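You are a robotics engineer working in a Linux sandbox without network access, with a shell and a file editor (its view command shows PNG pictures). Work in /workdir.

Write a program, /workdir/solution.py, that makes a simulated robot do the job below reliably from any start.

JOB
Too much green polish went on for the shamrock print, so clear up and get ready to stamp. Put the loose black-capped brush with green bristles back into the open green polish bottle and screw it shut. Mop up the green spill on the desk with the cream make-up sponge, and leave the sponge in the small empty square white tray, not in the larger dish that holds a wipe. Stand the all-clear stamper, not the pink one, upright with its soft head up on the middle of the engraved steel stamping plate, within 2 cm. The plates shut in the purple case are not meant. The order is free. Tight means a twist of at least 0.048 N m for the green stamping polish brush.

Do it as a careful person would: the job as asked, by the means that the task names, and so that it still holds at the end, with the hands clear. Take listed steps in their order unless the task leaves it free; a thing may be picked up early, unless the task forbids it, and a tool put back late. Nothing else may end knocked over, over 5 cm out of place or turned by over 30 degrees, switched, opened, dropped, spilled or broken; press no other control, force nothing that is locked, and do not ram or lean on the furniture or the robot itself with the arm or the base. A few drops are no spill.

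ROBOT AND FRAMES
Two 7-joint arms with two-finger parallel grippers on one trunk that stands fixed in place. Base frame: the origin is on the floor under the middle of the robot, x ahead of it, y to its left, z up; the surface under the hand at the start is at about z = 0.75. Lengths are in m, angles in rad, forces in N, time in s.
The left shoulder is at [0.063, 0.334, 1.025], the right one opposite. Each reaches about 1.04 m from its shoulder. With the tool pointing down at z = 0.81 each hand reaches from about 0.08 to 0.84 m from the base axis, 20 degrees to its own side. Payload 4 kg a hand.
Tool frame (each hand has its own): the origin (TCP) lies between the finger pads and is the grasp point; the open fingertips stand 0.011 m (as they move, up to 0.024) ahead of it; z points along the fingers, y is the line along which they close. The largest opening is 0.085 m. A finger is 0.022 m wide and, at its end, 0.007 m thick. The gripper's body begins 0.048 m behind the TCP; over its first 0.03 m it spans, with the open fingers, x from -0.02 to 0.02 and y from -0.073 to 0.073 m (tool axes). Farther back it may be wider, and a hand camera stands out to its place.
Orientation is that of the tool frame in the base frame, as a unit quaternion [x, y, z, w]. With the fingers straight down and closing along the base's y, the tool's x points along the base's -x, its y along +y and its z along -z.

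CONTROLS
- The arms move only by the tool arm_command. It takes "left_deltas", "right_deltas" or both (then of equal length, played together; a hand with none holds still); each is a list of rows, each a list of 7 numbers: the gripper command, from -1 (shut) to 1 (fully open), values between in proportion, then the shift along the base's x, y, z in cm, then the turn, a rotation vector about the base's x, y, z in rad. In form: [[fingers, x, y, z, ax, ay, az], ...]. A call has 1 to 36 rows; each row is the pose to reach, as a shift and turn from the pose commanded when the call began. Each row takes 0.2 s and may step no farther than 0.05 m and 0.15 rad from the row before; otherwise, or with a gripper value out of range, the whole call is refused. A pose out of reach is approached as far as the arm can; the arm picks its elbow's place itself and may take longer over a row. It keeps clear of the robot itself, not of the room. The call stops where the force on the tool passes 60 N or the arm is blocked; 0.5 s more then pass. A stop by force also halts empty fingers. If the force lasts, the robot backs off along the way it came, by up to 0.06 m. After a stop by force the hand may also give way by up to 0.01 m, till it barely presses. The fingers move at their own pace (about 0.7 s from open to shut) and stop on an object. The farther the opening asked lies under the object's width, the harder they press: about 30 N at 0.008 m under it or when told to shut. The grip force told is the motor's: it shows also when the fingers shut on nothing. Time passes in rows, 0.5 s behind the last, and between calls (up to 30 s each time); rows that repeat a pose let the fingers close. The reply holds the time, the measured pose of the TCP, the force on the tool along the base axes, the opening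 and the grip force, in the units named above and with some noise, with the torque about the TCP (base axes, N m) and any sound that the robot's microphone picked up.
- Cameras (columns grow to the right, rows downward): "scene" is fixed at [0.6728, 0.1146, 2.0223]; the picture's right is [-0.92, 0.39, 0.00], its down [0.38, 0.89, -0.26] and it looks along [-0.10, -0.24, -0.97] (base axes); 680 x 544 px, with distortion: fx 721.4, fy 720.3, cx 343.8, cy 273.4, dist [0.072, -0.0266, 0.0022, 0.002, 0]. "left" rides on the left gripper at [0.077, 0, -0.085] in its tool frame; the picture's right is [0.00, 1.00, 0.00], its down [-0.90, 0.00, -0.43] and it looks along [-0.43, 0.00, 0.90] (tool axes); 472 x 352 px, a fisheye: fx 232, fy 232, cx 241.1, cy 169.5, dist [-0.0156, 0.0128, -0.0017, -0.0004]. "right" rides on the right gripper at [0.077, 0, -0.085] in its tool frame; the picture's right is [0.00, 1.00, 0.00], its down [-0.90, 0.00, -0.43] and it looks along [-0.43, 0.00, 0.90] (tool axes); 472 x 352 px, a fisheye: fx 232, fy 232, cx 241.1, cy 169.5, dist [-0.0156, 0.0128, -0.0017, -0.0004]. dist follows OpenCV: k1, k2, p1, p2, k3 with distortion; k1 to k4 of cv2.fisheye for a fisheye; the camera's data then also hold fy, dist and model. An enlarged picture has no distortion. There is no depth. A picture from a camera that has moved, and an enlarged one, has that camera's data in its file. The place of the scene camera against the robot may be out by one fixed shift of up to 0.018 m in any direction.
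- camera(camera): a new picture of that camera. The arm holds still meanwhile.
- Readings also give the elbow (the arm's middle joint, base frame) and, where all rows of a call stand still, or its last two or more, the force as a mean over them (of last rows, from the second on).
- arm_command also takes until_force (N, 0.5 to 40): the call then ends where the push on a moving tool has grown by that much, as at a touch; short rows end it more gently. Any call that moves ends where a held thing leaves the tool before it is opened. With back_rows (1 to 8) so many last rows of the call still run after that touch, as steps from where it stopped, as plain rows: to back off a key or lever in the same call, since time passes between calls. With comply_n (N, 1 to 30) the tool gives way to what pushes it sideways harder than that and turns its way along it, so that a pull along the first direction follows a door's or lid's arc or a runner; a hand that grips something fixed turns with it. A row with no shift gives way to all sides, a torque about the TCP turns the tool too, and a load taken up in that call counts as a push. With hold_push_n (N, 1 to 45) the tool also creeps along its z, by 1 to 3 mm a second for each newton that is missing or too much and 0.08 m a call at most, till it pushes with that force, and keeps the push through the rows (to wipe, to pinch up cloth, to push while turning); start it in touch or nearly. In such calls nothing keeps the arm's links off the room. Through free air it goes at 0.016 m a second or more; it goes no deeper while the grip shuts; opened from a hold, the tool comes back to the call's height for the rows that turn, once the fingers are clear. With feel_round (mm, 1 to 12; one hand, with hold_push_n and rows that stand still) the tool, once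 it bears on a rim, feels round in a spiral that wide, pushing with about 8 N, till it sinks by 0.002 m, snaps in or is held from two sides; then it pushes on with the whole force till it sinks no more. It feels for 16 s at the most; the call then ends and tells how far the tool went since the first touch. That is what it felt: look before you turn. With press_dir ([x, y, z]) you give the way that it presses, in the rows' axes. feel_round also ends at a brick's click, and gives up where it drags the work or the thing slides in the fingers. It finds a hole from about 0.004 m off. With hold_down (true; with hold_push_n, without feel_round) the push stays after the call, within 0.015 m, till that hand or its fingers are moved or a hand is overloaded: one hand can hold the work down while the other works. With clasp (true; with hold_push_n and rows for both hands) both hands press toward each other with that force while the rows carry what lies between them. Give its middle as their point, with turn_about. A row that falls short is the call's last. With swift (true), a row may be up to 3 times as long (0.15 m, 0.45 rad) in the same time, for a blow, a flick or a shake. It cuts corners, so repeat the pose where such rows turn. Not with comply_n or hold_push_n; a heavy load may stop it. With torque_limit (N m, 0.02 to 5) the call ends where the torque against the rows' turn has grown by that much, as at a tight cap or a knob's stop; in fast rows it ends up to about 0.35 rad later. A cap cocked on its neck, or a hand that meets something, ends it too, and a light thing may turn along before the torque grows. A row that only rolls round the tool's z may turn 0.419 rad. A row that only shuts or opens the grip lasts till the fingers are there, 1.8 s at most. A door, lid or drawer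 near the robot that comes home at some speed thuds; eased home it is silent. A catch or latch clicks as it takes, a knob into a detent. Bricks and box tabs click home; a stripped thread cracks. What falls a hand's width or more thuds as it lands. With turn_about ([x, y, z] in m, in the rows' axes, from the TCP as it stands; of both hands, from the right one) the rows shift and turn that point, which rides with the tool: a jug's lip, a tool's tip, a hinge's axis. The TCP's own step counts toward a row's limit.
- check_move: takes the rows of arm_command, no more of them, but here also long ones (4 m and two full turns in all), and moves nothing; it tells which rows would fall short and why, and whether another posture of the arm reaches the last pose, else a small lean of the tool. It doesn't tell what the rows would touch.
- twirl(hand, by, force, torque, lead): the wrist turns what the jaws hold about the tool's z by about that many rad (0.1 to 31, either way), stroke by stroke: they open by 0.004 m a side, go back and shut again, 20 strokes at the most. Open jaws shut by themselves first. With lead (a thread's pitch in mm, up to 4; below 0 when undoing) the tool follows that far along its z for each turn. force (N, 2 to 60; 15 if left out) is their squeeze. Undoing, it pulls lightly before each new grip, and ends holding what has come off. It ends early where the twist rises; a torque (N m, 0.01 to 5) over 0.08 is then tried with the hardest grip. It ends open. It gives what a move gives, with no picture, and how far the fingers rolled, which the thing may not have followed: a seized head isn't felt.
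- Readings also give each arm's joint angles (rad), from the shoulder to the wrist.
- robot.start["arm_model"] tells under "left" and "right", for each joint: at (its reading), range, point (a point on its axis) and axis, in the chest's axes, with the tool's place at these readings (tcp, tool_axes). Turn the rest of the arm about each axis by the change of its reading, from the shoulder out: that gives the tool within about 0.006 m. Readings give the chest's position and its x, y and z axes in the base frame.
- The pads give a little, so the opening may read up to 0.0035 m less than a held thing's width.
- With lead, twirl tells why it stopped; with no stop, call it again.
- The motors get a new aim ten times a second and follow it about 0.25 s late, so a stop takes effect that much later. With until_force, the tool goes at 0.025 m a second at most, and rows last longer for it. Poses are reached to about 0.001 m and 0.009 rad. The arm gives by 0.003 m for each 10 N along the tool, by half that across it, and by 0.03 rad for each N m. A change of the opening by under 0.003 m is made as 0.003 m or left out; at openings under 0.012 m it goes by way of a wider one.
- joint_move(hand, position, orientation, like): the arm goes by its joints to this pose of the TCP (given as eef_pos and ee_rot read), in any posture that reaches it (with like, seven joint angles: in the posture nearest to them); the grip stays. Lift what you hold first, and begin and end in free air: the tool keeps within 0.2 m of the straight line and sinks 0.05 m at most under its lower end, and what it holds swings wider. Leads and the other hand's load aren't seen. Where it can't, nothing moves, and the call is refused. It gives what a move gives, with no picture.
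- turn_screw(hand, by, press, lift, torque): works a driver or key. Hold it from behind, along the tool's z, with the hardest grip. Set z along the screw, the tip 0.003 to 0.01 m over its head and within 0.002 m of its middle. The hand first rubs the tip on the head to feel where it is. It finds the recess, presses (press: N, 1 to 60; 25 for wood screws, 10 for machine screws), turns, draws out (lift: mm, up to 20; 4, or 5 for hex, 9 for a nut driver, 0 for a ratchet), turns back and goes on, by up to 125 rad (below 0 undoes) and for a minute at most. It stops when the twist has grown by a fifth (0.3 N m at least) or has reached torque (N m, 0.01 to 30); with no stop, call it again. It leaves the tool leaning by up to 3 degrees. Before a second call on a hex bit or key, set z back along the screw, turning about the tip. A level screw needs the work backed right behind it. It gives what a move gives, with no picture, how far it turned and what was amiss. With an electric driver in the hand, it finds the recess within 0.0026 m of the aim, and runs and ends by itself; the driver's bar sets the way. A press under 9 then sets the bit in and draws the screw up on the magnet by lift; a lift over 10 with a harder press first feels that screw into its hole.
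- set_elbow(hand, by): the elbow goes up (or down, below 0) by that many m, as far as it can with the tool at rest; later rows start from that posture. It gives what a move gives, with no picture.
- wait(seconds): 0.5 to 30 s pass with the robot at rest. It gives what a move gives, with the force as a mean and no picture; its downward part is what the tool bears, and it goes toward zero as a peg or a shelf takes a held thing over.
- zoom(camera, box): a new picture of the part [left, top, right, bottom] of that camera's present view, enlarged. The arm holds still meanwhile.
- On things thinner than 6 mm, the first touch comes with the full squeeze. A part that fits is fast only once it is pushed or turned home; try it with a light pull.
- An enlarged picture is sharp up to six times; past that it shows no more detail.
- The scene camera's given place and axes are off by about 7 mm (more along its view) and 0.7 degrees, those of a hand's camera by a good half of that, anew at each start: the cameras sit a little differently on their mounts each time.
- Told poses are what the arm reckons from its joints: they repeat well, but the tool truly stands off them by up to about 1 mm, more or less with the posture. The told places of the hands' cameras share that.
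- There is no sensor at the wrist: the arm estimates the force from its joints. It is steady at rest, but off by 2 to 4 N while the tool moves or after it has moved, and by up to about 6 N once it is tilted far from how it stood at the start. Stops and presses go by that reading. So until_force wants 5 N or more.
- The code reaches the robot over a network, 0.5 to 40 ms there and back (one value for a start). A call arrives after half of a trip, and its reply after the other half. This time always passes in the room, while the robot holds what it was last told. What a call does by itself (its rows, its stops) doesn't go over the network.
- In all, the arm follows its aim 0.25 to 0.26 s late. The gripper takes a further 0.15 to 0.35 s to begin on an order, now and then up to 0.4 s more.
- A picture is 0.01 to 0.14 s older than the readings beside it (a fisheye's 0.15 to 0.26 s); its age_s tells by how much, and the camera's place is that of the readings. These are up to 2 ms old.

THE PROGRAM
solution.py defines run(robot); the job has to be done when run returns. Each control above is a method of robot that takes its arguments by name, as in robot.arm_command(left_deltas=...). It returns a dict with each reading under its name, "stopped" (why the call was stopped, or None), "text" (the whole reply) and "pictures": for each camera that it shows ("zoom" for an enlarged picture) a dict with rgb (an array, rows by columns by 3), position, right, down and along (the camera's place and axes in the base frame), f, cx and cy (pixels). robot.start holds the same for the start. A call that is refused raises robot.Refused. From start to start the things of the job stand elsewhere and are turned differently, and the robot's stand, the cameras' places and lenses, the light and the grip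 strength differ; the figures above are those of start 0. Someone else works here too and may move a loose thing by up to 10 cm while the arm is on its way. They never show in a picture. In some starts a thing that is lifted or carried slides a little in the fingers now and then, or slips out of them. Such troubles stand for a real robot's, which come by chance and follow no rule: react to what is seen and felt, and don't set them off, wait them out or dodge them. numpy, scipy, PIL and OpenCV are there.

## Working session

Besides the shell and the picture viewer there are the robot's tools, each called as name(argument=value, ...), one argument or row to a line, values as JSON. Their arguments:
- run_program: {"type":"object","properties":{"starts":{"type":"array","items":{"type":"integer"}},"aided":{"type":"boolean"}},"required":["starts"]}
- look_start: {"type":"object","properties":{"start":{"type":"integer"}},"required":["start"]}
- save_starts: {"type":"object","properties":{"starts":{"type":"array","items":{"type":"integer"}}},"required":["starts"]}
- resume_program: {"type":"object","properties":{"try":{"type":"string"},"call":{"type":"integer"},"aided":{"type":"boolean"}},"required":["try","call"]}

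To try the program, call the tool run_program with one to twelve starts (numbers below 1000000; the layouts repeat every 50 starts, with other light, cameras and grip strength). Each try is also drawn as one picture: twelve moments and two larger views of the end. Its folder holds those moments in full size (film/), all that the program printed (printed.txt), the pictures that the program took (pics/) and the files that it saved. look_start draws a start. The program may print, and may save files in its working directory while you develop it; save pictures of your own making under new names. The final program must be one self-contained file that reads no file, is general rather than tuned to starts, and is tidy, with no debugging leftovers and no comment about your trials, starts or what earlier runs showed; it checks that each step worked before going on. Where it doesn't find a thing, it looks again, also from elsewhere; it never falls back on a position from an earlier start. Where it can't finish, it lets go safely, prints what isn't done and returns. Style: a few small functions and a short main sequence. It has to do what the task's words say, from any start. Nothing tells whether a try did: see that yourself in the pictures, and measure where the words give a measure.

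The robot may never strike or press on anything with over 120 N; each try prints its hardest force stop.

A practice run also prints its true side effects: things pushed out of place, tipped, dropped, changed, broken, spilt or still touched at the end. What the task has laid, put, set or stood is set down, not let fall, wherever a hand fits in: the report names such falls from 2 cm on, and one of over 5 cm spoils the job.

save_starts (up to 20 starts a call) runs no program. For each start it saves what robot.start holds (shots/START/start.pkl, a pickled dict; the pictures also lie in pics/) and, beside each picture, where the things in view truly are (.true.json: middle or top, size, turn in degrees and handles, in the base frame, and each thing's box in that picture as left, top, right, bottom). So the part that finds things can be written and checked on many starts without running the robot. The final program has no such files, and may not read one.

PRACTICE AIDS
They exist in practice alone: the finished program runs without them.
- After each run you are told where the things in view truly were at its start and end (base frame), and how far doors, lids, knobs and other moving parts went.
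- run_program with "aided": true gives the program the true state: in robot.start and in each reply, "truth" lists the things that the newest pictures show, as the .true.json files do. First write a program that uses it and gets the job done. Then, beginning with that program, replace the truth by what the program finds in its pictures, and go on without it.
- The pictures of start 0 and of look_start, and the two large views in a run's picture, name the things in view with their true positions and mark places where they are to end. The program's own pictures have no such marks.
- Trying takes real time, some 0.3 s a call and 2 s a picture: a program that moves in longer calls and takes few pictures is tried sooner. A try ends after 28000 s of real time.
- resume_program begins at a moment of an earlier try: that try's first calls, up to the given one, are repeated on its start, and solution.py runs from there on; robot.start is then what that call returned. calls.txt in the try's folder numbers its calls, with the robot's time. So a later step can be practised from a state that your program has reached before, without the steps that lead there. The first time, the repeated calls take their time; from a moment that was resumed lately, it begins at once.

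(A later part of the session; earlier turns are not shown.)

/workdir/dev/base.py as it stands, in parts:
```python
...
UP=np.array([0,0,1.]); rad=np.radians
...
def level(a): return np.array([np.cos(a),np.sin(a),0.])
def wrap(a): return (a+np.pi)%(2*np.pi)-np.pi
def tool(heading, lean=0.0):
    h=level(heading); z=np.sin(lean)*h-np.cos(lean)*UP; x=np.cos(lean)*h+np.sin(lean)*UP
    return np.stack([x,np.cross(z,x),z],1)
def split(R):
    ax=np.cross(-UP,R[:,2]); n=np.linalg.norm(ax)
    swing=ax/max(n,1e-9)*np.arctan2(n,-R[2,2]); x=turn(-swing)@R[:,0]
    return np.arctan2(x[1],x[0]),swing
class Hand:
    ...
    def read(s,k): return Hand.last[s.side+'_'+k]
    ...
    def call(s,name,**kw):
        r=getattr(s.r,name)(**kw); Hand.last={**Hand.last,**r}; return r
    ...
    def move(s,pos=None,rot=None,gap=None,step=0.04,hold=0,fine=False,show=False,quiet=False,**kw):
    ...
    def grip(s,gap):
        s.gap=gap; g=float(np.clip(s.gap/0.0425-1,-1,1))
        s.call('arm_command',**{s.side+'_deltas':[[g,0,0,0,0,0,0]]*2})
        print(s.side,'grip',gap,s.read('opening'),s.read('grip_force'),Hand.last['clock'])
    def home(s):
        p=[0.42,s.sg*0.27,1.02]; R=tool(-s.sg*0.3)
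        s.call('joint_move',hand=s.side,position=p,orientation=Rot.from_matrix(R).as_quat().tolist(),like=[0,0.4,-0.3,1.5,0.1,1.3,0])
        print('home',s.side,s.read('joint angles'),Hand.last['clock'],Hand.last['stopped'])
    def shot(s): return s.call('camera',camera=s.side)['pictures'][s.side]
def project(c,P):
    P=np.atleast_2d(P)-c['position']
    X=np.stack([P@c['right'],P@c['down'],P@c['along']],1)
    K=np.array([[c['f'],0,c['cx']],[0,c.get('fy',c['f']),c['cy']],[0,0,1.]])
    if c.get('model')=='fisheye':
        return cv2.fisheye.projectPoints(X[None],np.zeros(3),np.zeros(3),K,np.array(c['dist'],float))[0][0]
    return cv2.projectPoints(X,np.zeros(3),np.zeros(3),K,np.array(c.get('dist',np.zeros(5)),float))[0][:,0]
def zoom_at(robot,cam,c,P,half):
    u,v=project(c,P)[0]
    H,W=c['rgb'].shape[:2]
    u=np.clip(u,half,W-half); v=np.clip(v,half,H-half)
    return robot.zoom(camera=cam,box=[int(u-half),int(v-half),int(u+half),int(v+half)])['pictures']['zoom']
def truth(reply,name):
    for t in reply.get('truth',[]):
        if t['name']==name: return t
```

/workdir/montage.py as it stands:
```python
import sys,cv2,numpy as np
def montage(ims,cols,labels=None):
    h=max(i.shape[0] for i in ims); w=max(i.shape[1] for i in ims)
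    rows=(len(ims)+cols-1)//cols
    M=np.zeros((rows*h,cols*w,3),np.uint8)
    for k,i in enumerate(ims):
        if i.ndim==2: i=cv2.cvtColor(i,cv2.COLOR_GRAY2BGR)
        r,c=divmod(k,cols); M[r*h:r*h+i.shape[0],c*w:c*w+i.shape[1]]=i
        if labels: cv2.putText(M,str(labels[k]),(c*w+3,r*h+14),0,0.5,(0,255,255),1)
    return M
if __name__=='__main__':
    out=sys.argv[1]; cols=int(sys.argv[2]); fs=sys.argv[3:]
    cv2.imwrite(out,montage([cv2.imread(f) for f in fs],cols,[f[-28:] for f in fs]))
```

resume_program(
  try="runs/010_start3",
  call=101,
  aided=true,
)

```text
start 3: the program ran to its end; ended at 460 s after 209 calls; force stops 0; side effects: polish green was pushed out of place; picture: runs/012_start3/film.png
truly, at the start (base frame, m): stamping polish bottle middle [0.656, -0.233, 0.768], turned 18.0 degrees; make-up sponge middle [0.41, 0.14, 0.761]; bead tray middle [0.424, -0.131, 0.755], turned 17.0 degrees; nail stamper middle [0.529, -0.089, 0.777], turned -18.0 degrees; spring stamping plate middle [0.668, -0.117, 0.753], turned -128.0 degrees; remover pump lid middle [0.757, 0.19, 0.849], turned to 0.1 degrees (shut 0.0, open 150.0); lint-free wipe middle [0.645, 0.182, 0.755], its own corners [[0.609, 0.211, 0.755], [0.619, 0.152, 0.755], [0.68, 0.154, 0.755], [0.67, 0.213, 0.755]], 100% lying open; wipe dish middle [0.64, 0.185, 0.754], turned -86.0 degrees; scraper card middle [0.705, 0.048, 0.752], turned -12.0 degrees; remover pump bottle middle [0.761, 0.19, 0.8], turned -90.0 degrees; small hand towel middle [0.613, 0.338, 0.753], its own corners [[0.513, 0.441, 0.753], [0.507, 0.244, 0.753], [0.706, 0.238, 0.753], [0.712, 0.435, 0.753]], 100% lying open; flowered table mat middle [0.655, -0.1, 0.751], turned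 -90.0 degrees; green stamping polish brush middle [0.661, -0.125, 0.762], turned 116.0 degrees; lint roller middle [0.822, 0.23, 0.776], turned -90.0 degrees; remover bottle cap middle [0.93, 0.145, 0.858], turned -80.0 degrees; white stamping polish brush middle [0.89, 0.04, 0.786], turned -102.0 degrees
truly, at the end (base frame, m): stamping polish bottle middle [0.687, -0.246, 0.768], turned 173.0 degrees; make-up sponge middle [0.41, 0.14, 0.761]; bead tray middle [0.424, -0.131, 0.755], turned 17.0 degrees; nail stamper middle [0.53, -0.088, 0.777], turned -18.0 degrees; spring stamping plate middle [0.668, -0.116, 0.753], turned -128.0 degrees; green stamping polish brush middle [0.687, -0.246, 0.78], turned -125.0 degrees; flowered table mat middle [0.657, -0.099, 0.751], turned -90.0 degrees; small glass cup middle [0.72, -0.375, 0.765], turned -90.0 degrees; clean-up brush middle [0.765, -0.409, 0.754], turned -86.0 degrees; scraper card middle [0.706, 0.049, 0.752], turned -12.0 degrees; nail stamper middle [0.88, -0.315, 0.775], turned -90.0 degrees; gold stamping polish brush middle [0.89, -0.072, 0.786], turned -84.0 degrees; red stamping polish brush middle [0.89, -0.128, 0.786], turned -75.0 degrees; stamping polish bottle middle [0.89, -0.128, 0.775], turned -75.0 degrees; black stamping polish brush middle [0.89, -0.016, 0.786], turned -93.0 degrees; stamping polish bottle middle [0.89, -0.072, 0.775], turned -84.0 degrees
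truly, parts that move: remover pump lid turns from 0 (shut) to 150 (open) degrees: 0.1 at the start, 0.1 to 0.1 on the way, 0.1 at the end
   rel 69.0 -139.0 [0.659, -0.233, 0.768] [0.756, 0.804]
push 0 mz -0.002 +- 0.017 sd 0.1 fz -0.7 [0.08, -0.11, 0.02, 0.06, 0.19, -0.07, -0.04, 0.02, 0.06, 0.09, 0.25, -0.13]
   rel 69.0 -139.0 [0.659, -0.233, 0.768] [0.756, 0.804]
right grip 0.03 0.03 0.0 197.9
right grip 0.0 0.0163 24.8 206.1
push 8 mz 0.004 +- 0.015 sd 0.089 fz 7.8 [0.1, 0.01, -0.14, 0.05, 0.04, 0.16, 0.04, 0.02, 0.15, -0.05, 0.0, -0.04]
   rel 69.0 15.0 [0.662, -0.235, 0.768] [0.756, 0.804]
right grip 0.03 0.0304 0.0 263.3
right grip 0.0 0.0156 24.8 271.4
push 14 mz -0.019 +- 0.013 sd 0.075 fz 13.9 [0.01, 0.0, -0.01, 0.13, -0.05, -0.21, 0.01, -0.04, -0.06, -0.06, 0.13, 0.04]
   rel 62.0 177.0 [0.667, -0.237, 0.768] [0.756, 0.804]
right grip 0.03 0.0304 0.1 328.8
right grip 0.0 0.0163 24.9 336.9
push 22 mz 0.03 +- 0.015 sd 0.09 fz 21.9 [0.03, -0.18, 0.16, 0.02, 0.06, -0.01, -0.13, 0.04, 0.06, 0.0, 0.09, -0.04]
   rel 62.0 -7.0 [0.675, -0.24, 0.768] [0.756, 0.804]
right grip 0.03 0.0296 0.0 394.5
right grip 0.0 0.0163 24.4 402.6
push 30 mz 0.064 +- 0.014 sd 0.084 fz 29.9 [0.07, -0.03, 0.02, 0.12, -0.01, -0.09, 0.09, -0.05, 0.09, -0.05, 0.23, 0.18]
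   rel 62.0 173.0 [0.687, -0.246, 0.768] [0.755, 0.804]
right grip 0.03 0.0296 0.1 460.3
```

```bash
cd /workdir; tail -1 runs/012_start3/calls.txt; cat > dev/e7.py <<'E'
def run(robot):
    L,R=Hand(robot,'left'),Hand(robot,'right')
    Hand.last=robot.wait(seconds=0.5); R.gap=0.03
    def look():
        L.shot(); t=[t for t in Hand.last['truth'] if 'green' in t['name'] or t['name']=='stamping polish bottle' and t['centre'][0]<0.8]
        print('   rel',(t[1]['yaw']-t[0]['yaw'])%360,t[0]['yaw'],t[0]['centre'],t[1]['foot_top_z']); return t[0]['centre']
    c=look()
    R.move([c[0],c[1],0.813],tool(rad(60)),quiet=True); R.grip(0)
    L.move([0.5,0.1,1.0],tool(rad(-45)),quiet=True)
    L.move([0.57,-0.09,0.88],tool(rad(-45),rad(88)))
    R.move(R.pos+UP*0.12,quiet=True); R.move([0.64,-0.16,0.93])
    c=np.array(look()); c[2]=0.88
    L.move(c-0.014*level(rad(-45)),tool(rad(-45),rad(90)),gap=0.05,step=0.02); L.grip(0); look()
    def tw(**kw):
        r=R.call('twirl',hand='right',**kw); print(kw,[l for l in r['text'].split('\n') if not l.startswith(('left','right','chest'))]); look()
    tw(by=1.0,force=15,torque=0.05,lead=2.7)
    tw(by=1.0,force=15,torque=0.08,lead=2.7)
    tw(by=-1.5,force=15,lead=-2.7)
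    for t in [0.02,0.03,0.04,0.05,0.06,0.08,0.12]:
        tw(by=2.0,force=15,torque=t,lead=2.7)
E
cat dev/base.py dev/e7.py > solution.py
```

```text
310 460.3 s arm_command
```

resume_program(
  try="runs/012_start3",
  call=310,
  aided=true,
)

```text
start 3: the program ran to its end; ended at 511 s after 33 calls; force stops 0; side effects: polish green tipped; polish green was pushed out of place; picture: runs/013_start3/film.png
truly, at the start (base frame, m): stamping polish bottle middle [0.656, -0.233, 0.768], turned 18.0 degrees; make-up sponge middle [0.41, 0.14, 0.761]; bead tray middle [0.424, -0.131, 0.755], turned 17.0 degrees; nail stamper middle [0.529, -0.089, 0.777], turned -18.0 degrees; spring stamping plate middle [0.668, -0.117, 0.753], turned -128.0 degrees; remover pump lid middle [0.757, 0.19, 0.849], turned to 0.1 degrees (shut 0.0, open 150.0); lint-free wipe middle [0.645, 0.182, 0.755], its own corners [[0.609, 0.211, 0.755], [0.619, 0.152, 0.755], [0.68, 0.154, 0.755], [0.67, 0.213, 0.755]], 100% lying open; wipe dish middle [0.64, 0.185, 0.754], turned -86.0 degrees; scraper card middle [0.705, 0.048, 0.752], turned -12.0 degrees; remover pump bottle middle [0.761, 0.19, 0.8], turned -90.0 degrees; small hand towel middle [0.613, 0.338, 0.753], its own corners [[0.513, 0.441, 0.753], [0.507, 0.244, 0.753], [0.706, 0.238, 0.753], [0.712, 0.435, 0.753]], 100% lying open; flowered table mat middle [0.655, -0.1, 0.751], turned -90.0 degrees; green stamping polish brush middle [0.661, -0.125, 0.762], turned 116.0 degrees; lint roller middle [0.822, 0.23, 0.776], turned -90.0 degrees; remover bottle cap middle [0.93, 0.145, 0.858], turned -80.0 degrees; white stamping polish brush middle [0.89, 0.04, 0.786], turned -102.0 degrees
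truly, at the end (base frame, m): stamping polish bottle middle [0.663, -0.275, 0.765], turned 180.0 degrees; make-up sponge middle [0.41, 0.14, 0.761]; bead tray middle [0.424, -0.131, 0.755], turned 17.0 degrees; nail stamper middle [0.53, -0.088, 0.777], turned -18.0 degrees; spring stamping plate middle [0.668, -0.116, 0.753], turned -128.0 degrees; flowered table mat middle [0.657, -0.099, 0.751], turned -90.0 degrees; green stamping polish brush middle [0.663, -0.263, 0.764], turned 10.0 degrees; scraper card middle [0.706, 0.049, 0.752], turned -12.0 degrees; red stamping polish brush middle [0.89, -0.128, 0.786], turned -75.0 degrees; small glass cup middle [0.72, -0.375, 0.765], turned -90.0 degrees; gold stamping polish brush middle [0.89, -0.072, 0.786], turned -84.0 degrees; stamping polish bottle middle [0.89, -0.128, 0.775], turned -75.0 degrees; stamping polish bottle middle [0.89, -0.072, 0.775], turned -84.0 degrees; black stamping polish brush middle [0.89, -0.016, 0.786], turned -93.0 degrees; stamping polish bottle middle [0.89, -0.016, 0.775], turned -93.0 degrees; nail stamper middle [0.88, -0.315, 0.775], turned -90.0 degrees
truly, parts that move: remover pump lid turns from 0 (shut) to 150 (open) degrees: 0.1 at the start, 0.1 to 0.1 on the way, 0.1 at the end; polish mixer cup slides from 0 (shut) to 3 (open) mm: -0 at the start, -0 to -0 on the way, -0 at the end

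right -> [ 0.64 -0.16  0.93] err [ 0.7 -1.2 -0.8] rot 0.0034 F [-2.3, 0.4, -0.1] open 0.0281 24.7 q [ 0.14  0.82 -0.36  1.04  0.3   1.32  0.58] None 478.3
   rel 62.0 -144.0 [0.645, -0.155, 0.911] [0.898, 0.947]
left -> [ 0.6351 -0.1451  0.88  ] err [-0.6005 -0.8995 -0.5   ] rot 0.0037 F [-1.1, 0.7, 1.1] open 0.0505 0.1 q [ 0.3   1.26 -0.48  1.79  0.3  -1.31  0.4 ] None 479.8
left grip 0 0.0 19.4 481.5
   rel 62.0 -144.0 [0.645, -0.154, 0.911] [0.898, 0.946]
{'by': 1.0, 'force': 15, 'torque': 0.05, 'lead': 2.7} ['clock: 487.5', 'fingers rolled: 0.995', 'strokes: 1']
   rel 62.0 158.0 [0.65, -0.16, 0.907] [0.895, 0.943]
{'by': 1.0, 'force': 15, 'torque': 0.08, 'lead': 2.7} ['clock: 493.8', 'heard: thud', 'fingers rolled: 0.995', 'strokes: 1']
   rel 190.0 180.0 [0.663, -0.275, 0.765] [0.753, 0.775]
{'by': -1.5, 'force': 15, 'lead': -2.7} ['clock: 496.5', 'fingers rolled: 0.0', 'strokes: 0', 'stopped: the jaws are shut, and hold nothing']
   rel 190.0 180.0 [0.663, -0.275, 0.765] [0.753, 0.775]
{'by': 2.0, 'force': 15, 'torque': 0.02, 'lead': 2.7} ['clock: 498.5', 'fingers rolled: 0.0', 'strokes: 0', 'stopped: the jaws are shut, and hold nothing']
   rel 190.0 180.0 [0.663, -0.275, 0.765] [0.753, 0.775]
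{'by': 2.0, 'force': 15, 'torque': 0.03, 'lead': 2.7} ['clock: 500.5', 'fingers rolled: 0.0', 'strokes: 0', 'stopped: the jaws are shut, and hold nothing']
   rel 190.0 180.0 [0.663, -0.275, 0.765] [0.753, 0.775]
{'by': 2.0, 'force': 15, 'torque': 0.04, 'lead': 2.7} ['clock: 502.5', 'fingers rolled: 0.0', 'strokes: 0', 'stopped: the jaws are shut, and hold nothing']
   rel 190.0 180.0 [0.663, -0.275, 0.765] [0.753, 0.775]
{'by': 2.0, 'force': 15, 'torque': 0.05, 'lead': 2.7} ['clock: 504.5', 'fingers rolled: 0.0', 'strokes: 0', 'stopped: the jaws are shut, and hold nothing']
   rel 190.0 180.0 [0.663, -0.275, 0.765] [0.753, 0.775]
{'by': 2.0, 'force': 15, 'torque': 0.06, 'lead': 2.7} ['clock: 506.6', 'fingers rolled: 0.0', 'strokes: 0', 'stopped: the jaws are shut, and hold nothing']
   rel 190.0 180.0 [0.663, -0.275, 0.765] [0.753, 0.775]
{'by': 2.0, 'force': 15, 'torque': 0.08, 'lead': 2.7} ['clock: 508.6', 'fingers rolled: 0.0', 'strokes: 0', 'stopped: the jaws are shut, and hold nothing']
   rel 190.0 180.0 [0.663, -0.275, 0.765] [0.753, 0.775]
{'by': 2.0, 'force': 15, 'torque': 0.12, 'lead': 2.7} ['clock: 510.6', 'fingers rolled: 0.0', 'strokes: 0', 'stopped: the jaws are shut, and hold nothing']
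   rel 190.0 180.0 [0.663, -0.275, 0.765] [0.753, 0.775]
```

```bash
cd /workdir; R=$(ls -d runs/* | tail -1); cut -c1-300 $R/printed.txt | head -14
```

```text
   rel 62.0 173.0 [0.687, -0.246, 0.768] [0.756, 0.804]
right grip 0 0.0281 24.6 467.0
left -> [ 0.57 -0.09  0.88] err [1.1 0.7 1.3] rot 0.0059 F [-0.6, 0.7, -0.3] open 0.0851 0.1 q [ 0.24  1.22 -0.47  2.08  0.32 -1.49  0.46] None 476.1
right -> [ 0.64 -0.16  0.93] err [ 0.7 -1.2 -0.8] rot 0.0034 F [-2.3, 0.4, -0.1] open 0.0281 24.7 q [ 0.14  0.82 -0.36  1.04  0.3   1.32  0.58] None 478.3
   rel 62.0 -144.0 [0.645, -0.155, 0.911] [0.898, 0.947]
left -> [ 0.6351 -0.1451  0.88  ] err [-0.6005 -0.8995 -0.5   ] rot 0.0037 F [-1.1, 0.7, 1.1] open 0.0505 0.1 q [ 0.3   1.26 -0.48  1.79  0.3  -1.31  0.4 ] None 479.8
left grip 0 0.0 19.4 481.5
   rel 62.0 -144.0 [0.645, -0.154, 0.911] [0.898, 0.946]
{'by': 1.0, 'force': 15, 'torque': 0.05, 'lead': 2.7} ['clock: 487.5', 'fingers rolled: 0.995', 'strokes: 1']
   rel 62.0 158.0 [0.65, -0.16, 0.907] [0.895, 0.943]
{'by': 1.0, 'force': 15, 'torque': 0.08, 'lead': 2.7} ['clock: 493.8', 'heard: thud', 'fingers rolled: 0.995', 'strokes: 1']
   rel 190.0 180.0 [0.663, -0.275, 0.765] [0.753, 0.775]
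{'by': -1.5, 'force': 15, 'lead': -2.7} ['clock: 496.5', 'fingers rolled: 0.0', 'strokes: 0', 'stopped: the jaws are shut, and hold nothing']
   rel 190.0 180.0 [0.663, -0.275, 0.765] [0.753, 0.775]
```

```bash
cd /workdir; R=runs/013_start3; sed -n 308,322p $R/calls.txt; ls $R/film | head -20; ls $R/pics | tail -30 | grep png; python3 montage.py view/m1.png 4 $(ls $R/pics/*left*.png | tail -12 | head -4)
```

```text
308 458.1 s arm_command
309 458.1 s camera
310 460.3 s arm_command
311 461.3 s wait
312 461.3 s camera
313 465.7 s arm_command
314 467.0 s arm_command
315 471.9 s arm_command
316 472.6 s arm_command
317 476.1 s arm_command
318 477.2 s arm_command
319 478.3 s arm_command
320 478.3 s camera
321 479.8 s arm_command
322 481.5 s arm_command
00_140s.png
01_158s.png
02_176s.png
03_207s.png
04_231s.png
05_259s.png
06_288s.png
07_321s.png
08_356s.png
09_420s.png
10_467s.png
11_511s.png
362_left.png
371_left.png
374_left.png
376_left.png
379_left.png
381_left.png
383_left.png
385_left.png
387_left.png
389_left.png
391_left.png
393_left.png
395_left.png
```

View /workdir/view/m1.png

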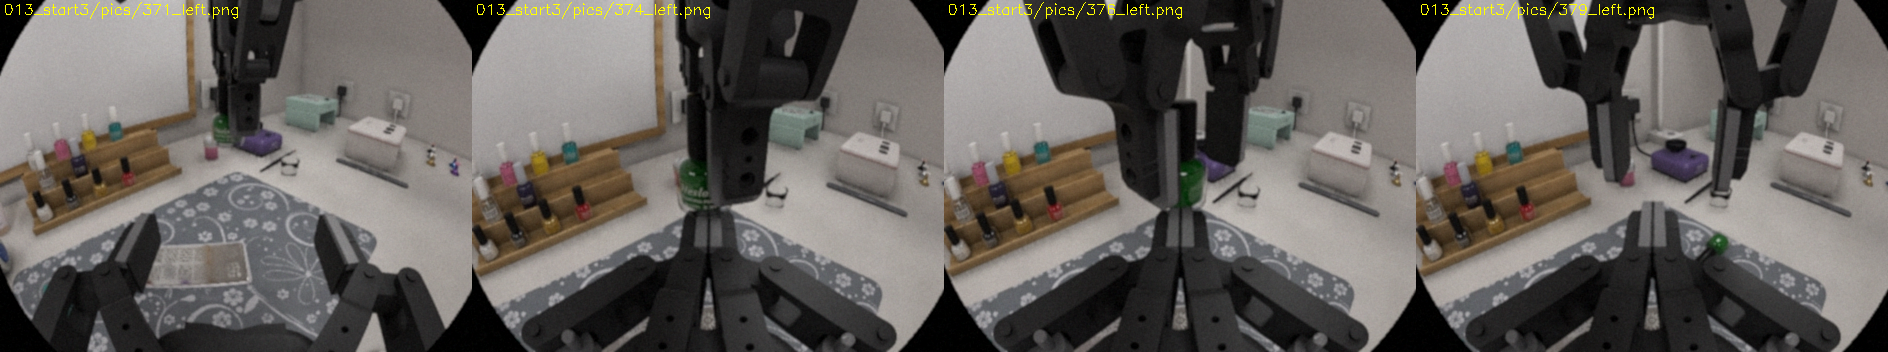

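```bash
cd /workdir; cat > dev/e8.py <<'E'
def run(robot):
    L,R=Hand(robot,'left'),Hand(robot,'right')
    Hand.last=robot.wait(seconds=0.5); R.gap=0.0
    def look():
        L.shot(); t=[t for t in Hand.last['truth'] if 'green' in t['name'] or t['name']=='stamping polish bottle' and t['centre'][0]<0.8]
        print('   rel',(t[1]['yaw']-t[0]['yaw'])%360,t[0]['yaw'],t[0]['centre'],t[1]['foot_top_z'],'tcp',R.pos,split(R.rot),R.read('wrist_force')); return t[0]['centre']
    c=look()
    R.grip(0.03); look()
    R.move([c[0],c[1],0.813],tool(rad(60))); look()
    R.move([c[0],c[1],0.813],tool(rad(60))); look()
E
cat dev/base.py dev/e8.py > solution.py
```

```text
(no output)
```

resume_program(
  try="runs/012_start3",
  call=309,
  aided=true,
)

```text
start 3: the program ran to its end; ended at 466 s after 8 calls; force stops 0; side effects: polish green was pushed out of place; picture: runs/014_start3/film.png
truly, at the start (base frame, m): stamping polish bottle middle [0.656, -0.233, 0.768], turned 18.0 degrees; make-up sponge middle [0.41, 0.14, 0.761]; bead tray middle [0.424, -0.131, 0.755], turned 17.0 degrees; nail stamper middle [0.529, -0.089, 0.777], turned -18.0 degrees; spring stamping plate middle [0.668, -0.117, 0.753], turned -128.0 degrees; remover pump lid middle [0.757, 0.19, 0.849], turned to 0.1 degrees (shut 0.0, open 150.0); lint-free wipe middle [0.645, 0.182, 0.755], its own corners [[0.609, 0.211, 0.755], [0.619, 0.152, 0.755], [0.68, 0.154, 0.755], [0.67, 0.213, 0.755]], 100% lying open; wipe dish middle [0.64, 0.185, 0.754], turned -86.0 degrees; scraper card middle [0.705, 0.048, 0.752], turned -12.0 degrees; remover pump bottle middle [0.761, 0.19, 0.8], turned -90.0 degrees; small hand towel middle [0.613, 0.338, 0.753],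 its own corners [[0.513, 0.441, 0.753], [0.507, 0.244, 0.753], [0.706, 0.238, 0.753], [0.712, 0.435, 0.753]], 100% lying open; flowered table mat middle [0.655, -0.1, 0.751], turned -90.0 degrees; green stamping polish brush middle [0.661, -0.125, 0.762], turned 116.0 degrees; lint roller middle [0.822, 0.23, 0.776], turned -90.0 degrees; remover bottle cap middle [0.93, 0.145, 0.858], turned -80.0 degrees; white stamping polish brush middle [0.89, 0.04, 0.786], turned -102.0 degrees
truly, at the end (base frame, m): stamping polish bottle middle [0.683, -0.242, 0.768], turned -144.0 degrees; make-up sponge middle [0.41, 0.14, 0.761]; bead tray middle [0.424, -0.131, 0.755], turned 17.0 degrees; nail stamper middle [0.53, -0.088, 0.777], turned -18.0 degrees; spring stamping plate middle [0.668, -0.116, 0.753], turned -128.0 degrees; green stamping polish brush middle [0.683, -0.242, 0.78], turned -82.0 degrees; flowered table mat middle [0.657, -0.099, 0.751], turned -90.0 degrees; small glass cup middle [0.72, -0.375, 0.765], turned -90.0 degrees; clean-up brush middle [0.765, -0.409, 0.754], turned -86.0 degrees; scraper card middle [0.706, 0.049, 0.752], turned -12.0 degrees; nail stamper middle [0.88, -0.315, 0.775], turned -90.0 degrees; polish mixer switch middle [0.814, -0.426, 0.794], slid to 0.0 (shut 0.0, open 0.009); gold stamping polish brush middle [0.89, -0.072, 0.786], turned -84.0 degrees; red stamping polish brush middle [0.89, -0.128, 0.786], turned -75.0 degrees; stamping polish bottle middle [0.89, -0.128, 0.775], turned -75.0 degrees; black stamping polish brush middle [0.89, -0.016, 0.786], turned -93.0 degrees
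truly, parts that move: remover pump lid turns from 0 (shut) to 150 (open) degrees: 0.1 at the start, 0.1 to 0.1 on the way, 0.1 at the end; polish mixer switch slides from 0 (shut) to 9 (open) mm: 0 at the start, 0 to 0 on the way, 0 at the end
   rel 62.0 173.0 [0.686, -0.246, 0.768] [0.755, 0.804] tcp [ 0.684  -0.2402  0.8068] (np.float64(-1.335421812996856), array([-0.0048, -0.0319,  0.    ])) [-0.9, 0.0, 29.6]
right grip 0.03 0.0296 0.1 461.3
   rel 62.0 173.0 [0.686, -0.246, 0.768] [0.756, 0.804] tcp [ 0.6834 -0.2403  0.8075] (np.float64(-1.3354218129968558), array([-0.0063, -0.0307,  0.    ])) [-1.1, 0.0, -0.6]
right -> [ 0.686 -0.246  0.813] err [ -8.7   0.6 -25.7] rot 0.0287 F [-1.1, 1.6, -1.2] open 0.0304 0.1 q [-0.    1.01 -0.33  1.13  0.36  1.04  0.69] None 465.7
   rel 63.0 -145.0 [0.682, -0.241, 0.768] [0.756, 0.804] tcp [ 0.6773 -0.2454  0.7873] (np.float64(1.0454900132527805), array([-0.0213, -0.0192,  0.    ])) [-1.1, 1.6, -1.2]
right -> [ 0.686 -0.246  0.813] err [-0.2 -0.6 -0.1] rot 0.0049 F [-1.0, -0.4, -0.5] open 0.0304 0.1 q [-0.02  1.01 -0.35  1.04  0.33  1.14  0.73] None 466.4
   rel 62.0 -144.0 [0.683, -0.242, 0.768] [0.756, 0.804] tcp [ 0.6858 -0.2466  0.8129] (np.float64(1.051686546405163), array([-0.0017, -0.001 ,  0.    ])) [-1.0, -0.4, -0.5]
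```

```bash
cd /workdir; tail -1 runs/014_start3/calls.txt; cat > dev/e7.py <<'E'
def run(robot):
    L,R=Hand(robot,'left'),Hand(robot,'right')
    Hand.last=robot.wait(seconds=0.5); R.gap=0.03
    def look():
        L.shot(); t=[t for t in Hand.last['truth'] if 'green' in t['name'] or t['name']=='stamping polish bottle' and t['centre'][0]<0.8]
        print('   rel',(t[1]['yaw']-t[0]['yaw'])%360,t[0]['yaw'],t[0]['centre'],t[1]['foot_top_z']); return t[0]['centre']
    c=look()
    R.move([c[0],c[1],0.813],tool(rad(60)),quiet=True); R.grip(0)
    L.move([0.5,0.1,1.0],tool(rad(-45)),quiet=True)
    L.move([0.57,-0.09,0.88],tool(rad(-45),rad(88)),quiet=True)
    R.move(R.pos+UP*0.12,quiet=True); R.move([0.64,-0.16,0.93],quiet=True)
    c=np.array(look()); c[2]=0.878
    L.move(c-0.014*level(rad(-45)),tool(rad(-45),rad(90)),gap=0.05,step=0.02,quiet=True); L.grip(0); look()
    assert L.read('opening')>0.02
    def tw(**kw):
        r=R.call('twirl',hand='right',**kw); print(kw,[l for l in r['text'].split('\n') if not l.startswith(('left','right','chest','clock'))]); look()
    tw(by=1.0,force=15,torque=0.05,lead=2.7)
    tw(by=1.0,force=15,torque=0.08,lead=2.7)
    tw(by=-1.5,force=15,lead=-2.7)
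    for t in [0.02,0.03,0.04,0.05,0.06,0.08,0.12]:
        tw(by=2.0,force=15,torque=t,lead=2.7)
E
cat dev/base.py dev/e7.py > solution.py
```

```text
317 466.4 s camera
```

resume_program(
  try="runs/014_start3",
  call=317,
  aided=true,
)

```text
start 3: the program ran to its end; ended at 597 s after 33 calls; force stops 0; side effects: polish green was pushed out of place; polish green is still touched; picture: runs/015_start3/film.png
truly, at the start (base frame, m): stamping polish bottle middle [0.656, -0.233, 0.768], turned 18.0 degrees; make-up sponge middle [0.41, 0.14, 0.761]; bead tray middle [0.424, -0.131, 0.755], turned 17.0 degrees; nail stamper middle [0.529, -0.089, 0.777], turned -18.0 degrees; spring stamping plate middle [0.668, -0.117, 0.753], turned -128.0 degrees; remover pump lid middle [0.757, 0.19, 0.849], turned to 0.1 degrees (shut 0.0, open 150.0); lint-free wipe middle [0.645, 0.182, 0.755], its own corners [[0.609, 0.211, 0.755], [0.619, 0.152, 0.755], [0.68, 0.154, 0.755], [0.67, 0.213, 0.755]], 100% lying open; wipe dish middle [0.64, 0.185, 0.754], turned -86.0 degrees; scraper card middle [0.705, 0.048, 0.752], turned -12.0 degrees; remover pump bottle middle [0.761, 0.19, 0.8], turned -90.0 degrees; small hand towel middle [0.613, 0.338, 0.753], its own corners [[0.513, 0.441, 0.753], [0.507, 0.244, 0.753], [0.706, 0.238, 0.753], [0.712, 0.435, 0.753]], 100% lying open; flowered table mat middle [0.655, -0.1, 0.751], turned -90.0 degrees; green stamping polish brush middle [0.661, -0.125, 0.762], turned 116.0 degrees; lint roller middle [0.822, 0.23, 0.776], turned -90.0 degrees; remover bottle cap middle [0.93, 0.145, 0.858], turned -80.0 degrees; white stamping polish brush middle [0.89, 0.04, 0.786], turned -102.0 degrees
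truly, at the end (base frame, m): stamping polish bottle middle [0.64, -0.16, 0.886], turned -142.0 degrees; make-up sponge middle [0.41, 0.14, 0.761]; bead tray middle [0.424, -0.131, 0.755], turned 17.0 degrees; spring stamping plate middle [0.668, -0.116, 0.753], turned -128.0 degrees; green stamping polish brush middle [0.64, -0.161, 0.898], turned -79.0 degrees; flowered table mat middle [0.657, -0.099, 0.751], turned -90.0 degrees; scraper card middle [0.706, 0.049, 0.752], turned -12.0 degrees; small glass cup middle [0.72, -0.375, 0.765], turned -90.0 degrees; red stamping polish brush middle [0.89, -0.128, 0.786], turned -75.0 degrees; gold stamping polish brush middle [0.89, -0.072, 0.786], turned -84.0 degrees; stamping polish bottle middle [0.89, -0.128, 0.775], turned -75.0 degrees; stamping polish bottle middle [0.89, -0.072, 0.775], turned -84.0 degrees; black stamping polish brush middle [0.89, -0.016, 0.786], turned -93.0 degrees; stamping polish bottle middle [0.89, -0.016, 0.775], turned -93.0 degrees; clean-up brush middle [0.765, -0.409, 0.754], turned -86.0 degrees; nail stamper middle [0.88, -0.315, 0.775], turned -90.0 degrees
truly, parts that move: remover pump lid turns from 0 (shut) to 150 (open) degrees: 0.1 at the start, 0.1 to 0.1 on the way, 0.1 at the end; polish mixer cup slides from 0 (shut) to 3 (open) mm: -0 at the start, -0 to -0 on the way, -0 at the end
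   rel 62.0 -144.0 [0.683, -0.242, 0.768] [0.756, 0.804]
right grip 0 0.016 24.8 469.5
   rel 62.0 -143.0 [0.64, -0.16, 0.886] [0.874, 0.922]
left grip 0 0.027 24.7 484.1
   rel 62.0 -143.0 [0.64, -0.16, 0.886] [0.874, 0.922]
{'by': 1.0, 'force': 15, 'torque': 0.05, 'lead': 2.7} ['fingers rolled: 0.017', 'strokes: 2', 'stopped: the twist at the wrist rose to the torque asked for']
   rel 66.0 -143.0 [0.64, -0.16, 0.886] [0.874, 0.922]
{'by': 1.0, 'force': 15, 'torque': 0.08, 'lead': 2.7} ['fingers rolled: 0.035', 'strokes: 2', 'stopped: the twist at the wrist rose to the torque asked for']
   rel 63.0 -143.0 [0.64, -0.16, 0.886] [0.874, 0.922]
{'by': -1.5, 'force': 15, 'lead': -2.7} ['fingers rolled: -1.501', 'strokes: 2']
   rel 149.0 -143.0 [0.64, -0.16, 0.886] [0.874, 0.922]
{'by': 2.0, 'force': 15, 'torque': 0.02, 'lead': 2.7} ['fingers rolled: 1.047', 'strokes: 3', 'stopped: the twist at the wrist rose to the torque asked for']
   rel 85.0 -143.0 [0.64, -0.16, 0.886] [0.874, 0.922]
{'by': 2.0, 'force': 15, 'torque': 0.03, 'lead': 2.7} ['fingers rolled: 0.035', 'strokes: 2', 'stopped: the twist at the wrist rose to the torque asked for']
   rel 81.0 -142.0 [0.64, -0.16, 0.886] [0.874, 0.922]
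{'by': 2.0, 'force': 15, 'torque': 0.04, 'lead': 2.7} ['fingers rolled: 0.052', 'strokes: 2', 'stopped: the twist at the wrist rose to the torque asked for']
   rel 79.0 -142.0 [0.64, -0.16, 0.886] [0.874, 0.922]
{'by': 2.0, 'force': 15, 'torque': 0.05, 'lead': 2.7} ['fingers rolled: 0.035', 'strokes: 2', 'stopped: the twist at the wrist rose to the torque asked for']
   rel 69.0 -142.0 [0.64, -0.16, 0.886] [0.874, 0.922]
{'by': 2.0, 'force': 15, 'torque': 0.06, 'lead': 2.7} ['fingers rolled: 0.035', 'strokes: 2', 'stopped: the twist at the wrist rose to the torque asked for']
   rel 65.0 -142.0 [0.64, -0.16, 0.886] [0.874, 0.922]
{'by': 2.0, 'force': 15, 'torque': 0.08, 'lead': 2.7} ['fingers rolled: 0.052', 'strokes: 2', 'stopped: the twist at the wrist rose to the torque asked for']
   rel 63.0 -142.0 [0.64, -0.16, 0.886] [0.874, 0.922]
{'by': 2.0, 'force': 15, 'torque': 0.12, 'lead': 2.7} ['fingers rolled: 0.035', 'strokes: 2', 'stopped: the twist at the wrist rose to the torque asked for']
   rel 63.0 -142.0 [0.64, -0.16, 0.886] [0.874, 0.922]
```

```bash
cd /workdir; R=$(ls -d runs/* | tail -1); cut -c1-300 $R/printed.txt | head -10
```

```text
   rel 62.0 -144.0 [0.683, -0.242, 0.768] [0.756, 0.804]
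right grip 0 0.016 24.8 469.5
   rel 62.0 -143.0 [0.64, -0.16, 0.886] [0.874, 0.922]
left grip 0 0.027 24.7 484.1
   rel 62.0 -143.0 [0.64, -0.16, 0.886] [0.874, 0.922]
{'by': 1.0, 'force': 15, 'torque': 0.05, 'lead': 2.7} ['fingers rolled: 0.017', 'strokes: 2', 'stopped: the twist at the wrist rose to the torque asked for']
   rel 66.0 -143.0 [0.64, -0.16, 0.886] [0.874, 0.922]
{'by': 1.0, 'force': 15, 'torque': 0.08, 'lead': 2.7} ['fingers rolled: 0.035', 'strokes: 2', 'stopped: the twist at the wrist rose to the torque asked for']
   rel 63.0 -143.0 [0.64, -0.16, 0.886] [0.874, 0.922]
{'by': -1.5, 'force': 15, 'lead': -2.7} ['fingers rolled: -1.501', 'strokes: 2']
```

```bash
cd /workdir; cat >> dev/base.py <<'E'
def top_view(c,centre,half,res,z):
    s=np.arange(-half,half,res)+res/2
    X,Y=np.meshgrid(centre[0]+s,centre[1]+s,indexing='ij')
    uv=project(c,np.stack([X,Y,0*X+z],-1).reshape(-1,3)).reshape(*X.shape,2).astype(np.float32)
    return cv2.remap(c['rgb'],uv[...,0],uv[...,1],cv2.INTER_LINEAR)
E
cat > dev/e9.py <<'E'
def run(robot):
    L,R=Hand(robot,'left'),Hand(robot,'right')
    sc=robot.start['pictures']['scene']
    t=truth(robot.start,'make-up sponge'); c=np.array(t['centre']); K=np.array(t['corners']); e=K[1]-K[0]; a=np.arctan2(e[1],e[0])
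    v=top_view(sc,c+[0,-0.12,0],0.08,0.001,0.75).astype(int); m=(v[...,1]-np.maximum(v[...,0],v[...,2]))>20
    spill=np.r_[np.argwhere(m).mean(0)*0.001-0.08+c[:2]+[0,-0.12],0.75]; print(spill,m.sum(),a)
    L.home(); R.home(); L.move([0.35,0.42,1.02],quiet=True)
    c[2]=0.75; a=rad(wrap(2*(a-0.0))/2*180/np.pi)
    T=tool(a)
    R.move(c+UP*0.09,T,gap=0.055); R.move(c+UP*0.032,T,step=0.015)
    n=[0]
    def look(name):
        z=zoom_at(robot,'scene',sc,spill,50); r=robot.camera(camera='right'); zoom_at(robot,'right',r['pictures']['right'],R.pos-UP*0.03,75); print(name,truth(r,'make-up sponge'),[t['name'] for t in r['truth']][:0])
    R.grip(0.020); R.move(c+UP*0.06,T); look('held')
    R.move(spill+UP*0.05,T)
    for z in [0.032,0.030,0.028]:
        R.move(spill+UP*z,T,step=0.005,hold=3)
    R.move(spill+UP*0.07,T); look('dab')
    R.move(spill+UP*0.029,T,step=0.01)
    for dx,dy in [(0.015,0),(0.015,0.015),(-0.015,0.015),(-0.015,-0.015),(0.015,-0.015),(0.015,0),(0,0)]:
        R.move(spill+[dx,dy,0.029],T,step=0.005)
    R.move(spill+UP*0.08,T); look('wipe')
E
cat dev/base.py dev/e9.py > solution.py
```

```text
(no output)
```

run_program(
  starts=[1],
  aided=true,
)

```text
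start 1: the program ran to its end; ended at 46 s after 30 calls; force stops 0; side effects: sponge is still touched; picture: runs/016_start1/film.png
truly, at the start (base frame, m): stamping polish bottle middle [0.687, -0.229, 0.768], turned 2.0 degrees; make-up sponge middle [0.51, 0.19, 0.761]; bead tray middle [0.463, -0.366, 0.755], turned 77.0 degrees; nail stamper middle [0.678, -0.059, 0.777], turned -160.0 degrees; spring stamping plate middle [0.768, -0.067, 0.753], turned -128.0 degrees; emery board middle [0.688, -0.46, 0.752], turned 0.0 degrees; thirty second key middle [0.685, -0.535, 0.829], slid to -0.0 (shut 0.0, open 0.002); green stamping polish brush middle [0.761, -0.075, 0.762], turned 116.0 degrees; flowered table mat middle [0.755, -0.05, 0.751], turned -90.0 degrees; small glass cup middle [0.82, -0.325, 0.765], turned -90.0 degrees
truly, at the end (base frame, m): stamping polish bottle middle [0.687, -0.229, 0.768], turned 2.0 degrees; make-up sponge middle [0.521, 0.034, 0.808]; bead tray middle [0.463, -0.366, 0.755], turned 77.0 degrees; nail stamper middle [0.678, -0.059, 0.777], turned -160.0 degrees; spring stamping plate middle [0.768, -0.067, 0.753], turned -128.0 degrees; flowered table mat middle [0.755, -0.05, 0.751], turned -90.0 degrees; green stamping polish brush middle [0.761, -0.075, 0.762], turned 116.0 degrees; scraper card middle [0.805, 0.098, 0.752], turned -12.0 degrees; wipe dish middle [0.74, 0.235, 0.754], turned -86.0 degrees; lint-free wipe middle [0.745, 0.232, 0.755], its own corners [[0.709, 0.261, 0.755], [0.719, 0.202, 0.755], [0.78, 0.204, 0.755], [0.77, 0.263, 0.755]], 100% lying open; remover pump lid middle [0.857, 0.24, 0.849], turned to 0.1 degrees (shut 0.0, open 150.0); remover pump bottle middle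 [0.861, 0.24, 0.8], turned -90.0 degrees; small hand towel middle [0.713, 0.388, 0.753], its own corners [[0.613, 0.491, 0.753], [0.607, 0.294, 0.753], [0.806, 0.288, 0.753], [0.812, 0.485, 0.753]], 100% lying open
truly, parts that move: thirty second key slides from 0 (shut) to 2 (open) mm: -0 at the start, -0 to -0 on the way, -0 at the end; remover pump lid turns from 0 (shut) to 150 (open) degrees: 0.1 at the start, 0.1 to 0.1 on the way, 0.1 at the end; plate case lid turns from 0 (shut) to 110 (open) degrees: -0 at the start, -0 to -0 on the way, -0 at the end

right -> [0.5214 0.0337 0.782 ] err [ 0.1167 -1.4469  0.4   ] rot 0.0041 F [-0.2, -0.6, 1.7] open 0.0211 3.1 q [ 0.72  0.92  0.11  1.3  -0.11  0.93 -1.81] None 29.6
right -> [0.5214 0.0337 0.78  ] err [-0.4833 -0.0469  0.9   ] rot 0.0029 F [0.0, -0.7, 3.6] open 0.0218 2.7 q [ 0.72  0.92  0.11  1.29 -0.11  0.93 -1.81] None 30.9
right -> [0.5214 0.0337 0.778 ] err [0.4167 0.1531 0.9   ] rot 0.0022 F [-0.1, -1.7, 3.5] open 0.0218 2.9 q [ 0.71  0.93  0.09  1.29 -0.09  0.93 -1.83] None 32.2
right -> [0.5214 0.0337 0.82  ] err [-0.2833  0.2531 -1.9   ] rot 0.0029 F [0.0, 0.0, 1.9] open 0.0211 2.2 q [ 0.72  0.87  0.1   1.26 -0.09  1.01 -1.83] None 33.2
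dab {'name': 'make-up sponge', 'centre': [0.521, 0.034, 0.797], 'corners': [[0.54, 0.019, 0.795], [0.527, 0.058, 0.788], [0.501, 0.049, 0.794], [0.515, 0.01, 0.794]], 'top_z': 0.808} []
right -> [0.5214 0.0337 0.779 ] err [ 0.2167 -0.0469  1.6   ] rot 0.0073 F [0.8, 0.5, 2.8] open 0.0218 3.1 q [ 0.72  0.92  0.1   1.3  -0.1   0.92 -1.82] None 34.6
right -> [0.5364 0.0337 0.779 ] err [ 0.1167  0.0531 -0.3   ] rot 0.0078 F [-2.1, -0.3, 3.0] open 0.0218 2.9 q [ 0.7   0.95  0.1   1.23 -0.1   0.96 -1.81] None 35.8
right -> [0.5364 0.0487 0.779 ] err [ 0.8167 -2.0469 -0.1   ] rot 0.0041 F [0.9, -1.8, 3.6] open 0.0218 2.5 q [ 0.72  0.97  0.1   1.19 -0.1   0.99 -1.83] None 36.9
right -> [0.5064 0.0487 0.779 ] err [-0.9833  1.9531 -0.2   ] rot 0.0021 F [2.3, -1.4, 3.7] open 0.0218 3.0 q [ 0.76  0.92  0.11  1.3  -0.1   0.92 -1.86] None 38.8
right -> [0.5064 0.0187 0.779 ] err [0.5167 0.2531 0.4   ] rot 0.0021 F [-0.3, 0.4, 2.7] open 0.0218 3.3 q [ 0.72  0.88  0.1   1.39 -0.1   0.87 -1.81] None 40.8
right -> [0.5364 0.0187 0.779 ] err [-0.0833 -0.9469 -0.3   ] rot 0.0057 F [-1.7, -1.0, 3.9] open 0.0218 3.5 q [ 0.68  0.93  0.11  1.29 -0.1   0.93 -1.78] None 42.5
right -> [0.5364 0.0337 0.779 ] err [-0.1833  0.0531  0.1   ] rot 0.0046 F [0.6, -1.5, 3.1] open 0.0218 2.9 q [ 0.7   0.95  0.11  1.23 -0.11  0.97 -1.81] None 43.8
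right -> [0.5214 0.0337 0.779 ] err [ 0.4167  0.6531 -0.1   ] rot 0.0057 F [0.7, 1.5, 3.7] open 0.0218 2.6 q [ 0.72  0.92  0.11  1.3  -0.11  0.92 -1.81] None 45.0
right -> [0.5214 0.0337 0.83  ] err [ 0.0167 -0.1469 -1.    ] rot 0.0021 F [-0.6, 0.0, -0.2] open 0.0211 2.0 q [ 0.73  0.86  0.12  1.26 -0.1   1.03 -1.82] None 46.1
wipe {'name': 'make-up sponge', 'centre': [0.521, 0.034, 0.808], 'corners': [[0.54, 0.019, 0.806], [0.527, 0.057, 0.8], [0.501, 0.048, 0.805], [0.515, 0.01, 0.805]], 'top_z': 0.819} []
```

```bash
cd /workdir; R=$(ls -d runs/* | tail -1); cut -c1-250 $R/printed.txt | sed 's/ q \[[^]]*\]//' | head -14;  python3 montage.py view/m1.png 3 $(ls $R/pics/*zoom*.png | awk 'NR%2==1') $(ls $R/pics/*zoom*.png | awk 'NR%2==0'); python3 -c "
import cv2; i=cv2.imread('view/m1.png'); cv2.imwrite('view/m1.png',cv2.resize(i,None,fx=0.65,fy=0.65,interpolation=cv2.INTER_AREA))"
```

```text
[0.5214 0.0337 0.75  ] 1367 1.915443642412923
home left [-0.185, 0.194, -0.415, 1.747, 0.079, 1.218, 0.051] 8.0 None
home right [-0.209, 0.199, -0.445, 1.747, 0.091, 1.216, 0.042] 15.8 None
right -> [0.51 0.19 0.84] err [-0.5  0.2  1.2] rot 0.0022 F [-0.3, -1.4, 1.3] open 0.0551 0.0 None 20.8
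right -> [0.51  0.19  0.782] err [ 0.3  0.5 -0.9] rot 0.003 F [2.4, 0.6, 0.9] open 0.0551 0.0 None 22.2
right grip 0.02 0.0211 2.5 23.7
right -> [0.51 0.19 0.81] err [0.7 0.3 0. ] rot 0.0083 F [0.4, -1.1, 2.4] open 0.0211 3.2 None 24.6
held {'name': 'make-up sponge', 'centre': [0.51, 0.191, 0.789], 'corners': [[0.53, 0.176, 0.787], [0.516, 0.215, 0.781], [0.491, 0.206, 0.786], [0.505, 0.167, 0.786]], 'top_z': 0.8} []
right -> [0.5214 0.0337 0.8   ] err [-0.1833  1.0531 -1.    ] rot 0.0073 F [0.7, -0.8, 1.5] open 0.0211 2.4 None 26.9
right -> [0.5214 0.0337 0.782 ] err [ 0.1167 -1.4469  0.4   ] rot 0.0041 F [-0.2, -0.6, 1.7] open 0.0211 3.1 None 29.6
right -> [0.5214 0.0337 0.78  ] err [-0.4833 -0.0469  0.9   ] rot 0.0029 F [0.0, -0.7, 3.6] open 0.0218 2.7 None 30.9
right -> [0.5214 0.0337 0.778 ] err [0.4167 0.1531 0.9   ] rot 0.0022 F [-0.1, -1.7, 3.5] open 0.0218 2.9 None 32.2
right -> [0.5214 0.0337 0.82  ] err [-0.2833  0.2531 -1.9   ] rot 0.0029 F [0.0, 0.0, 1.9] open 0.0211 2.2 None 33.2
dab {'name': 'make-up sponge', 'centre': [0.521, 0.034, 0.797], 'corners': [[0.54, 0.019, 0.795], [0.527, 0.058, 0.788], [0.501, 0.049, 0.794], [0.515, 0.01, 0.794]], 'top_z': 0.808} []
```

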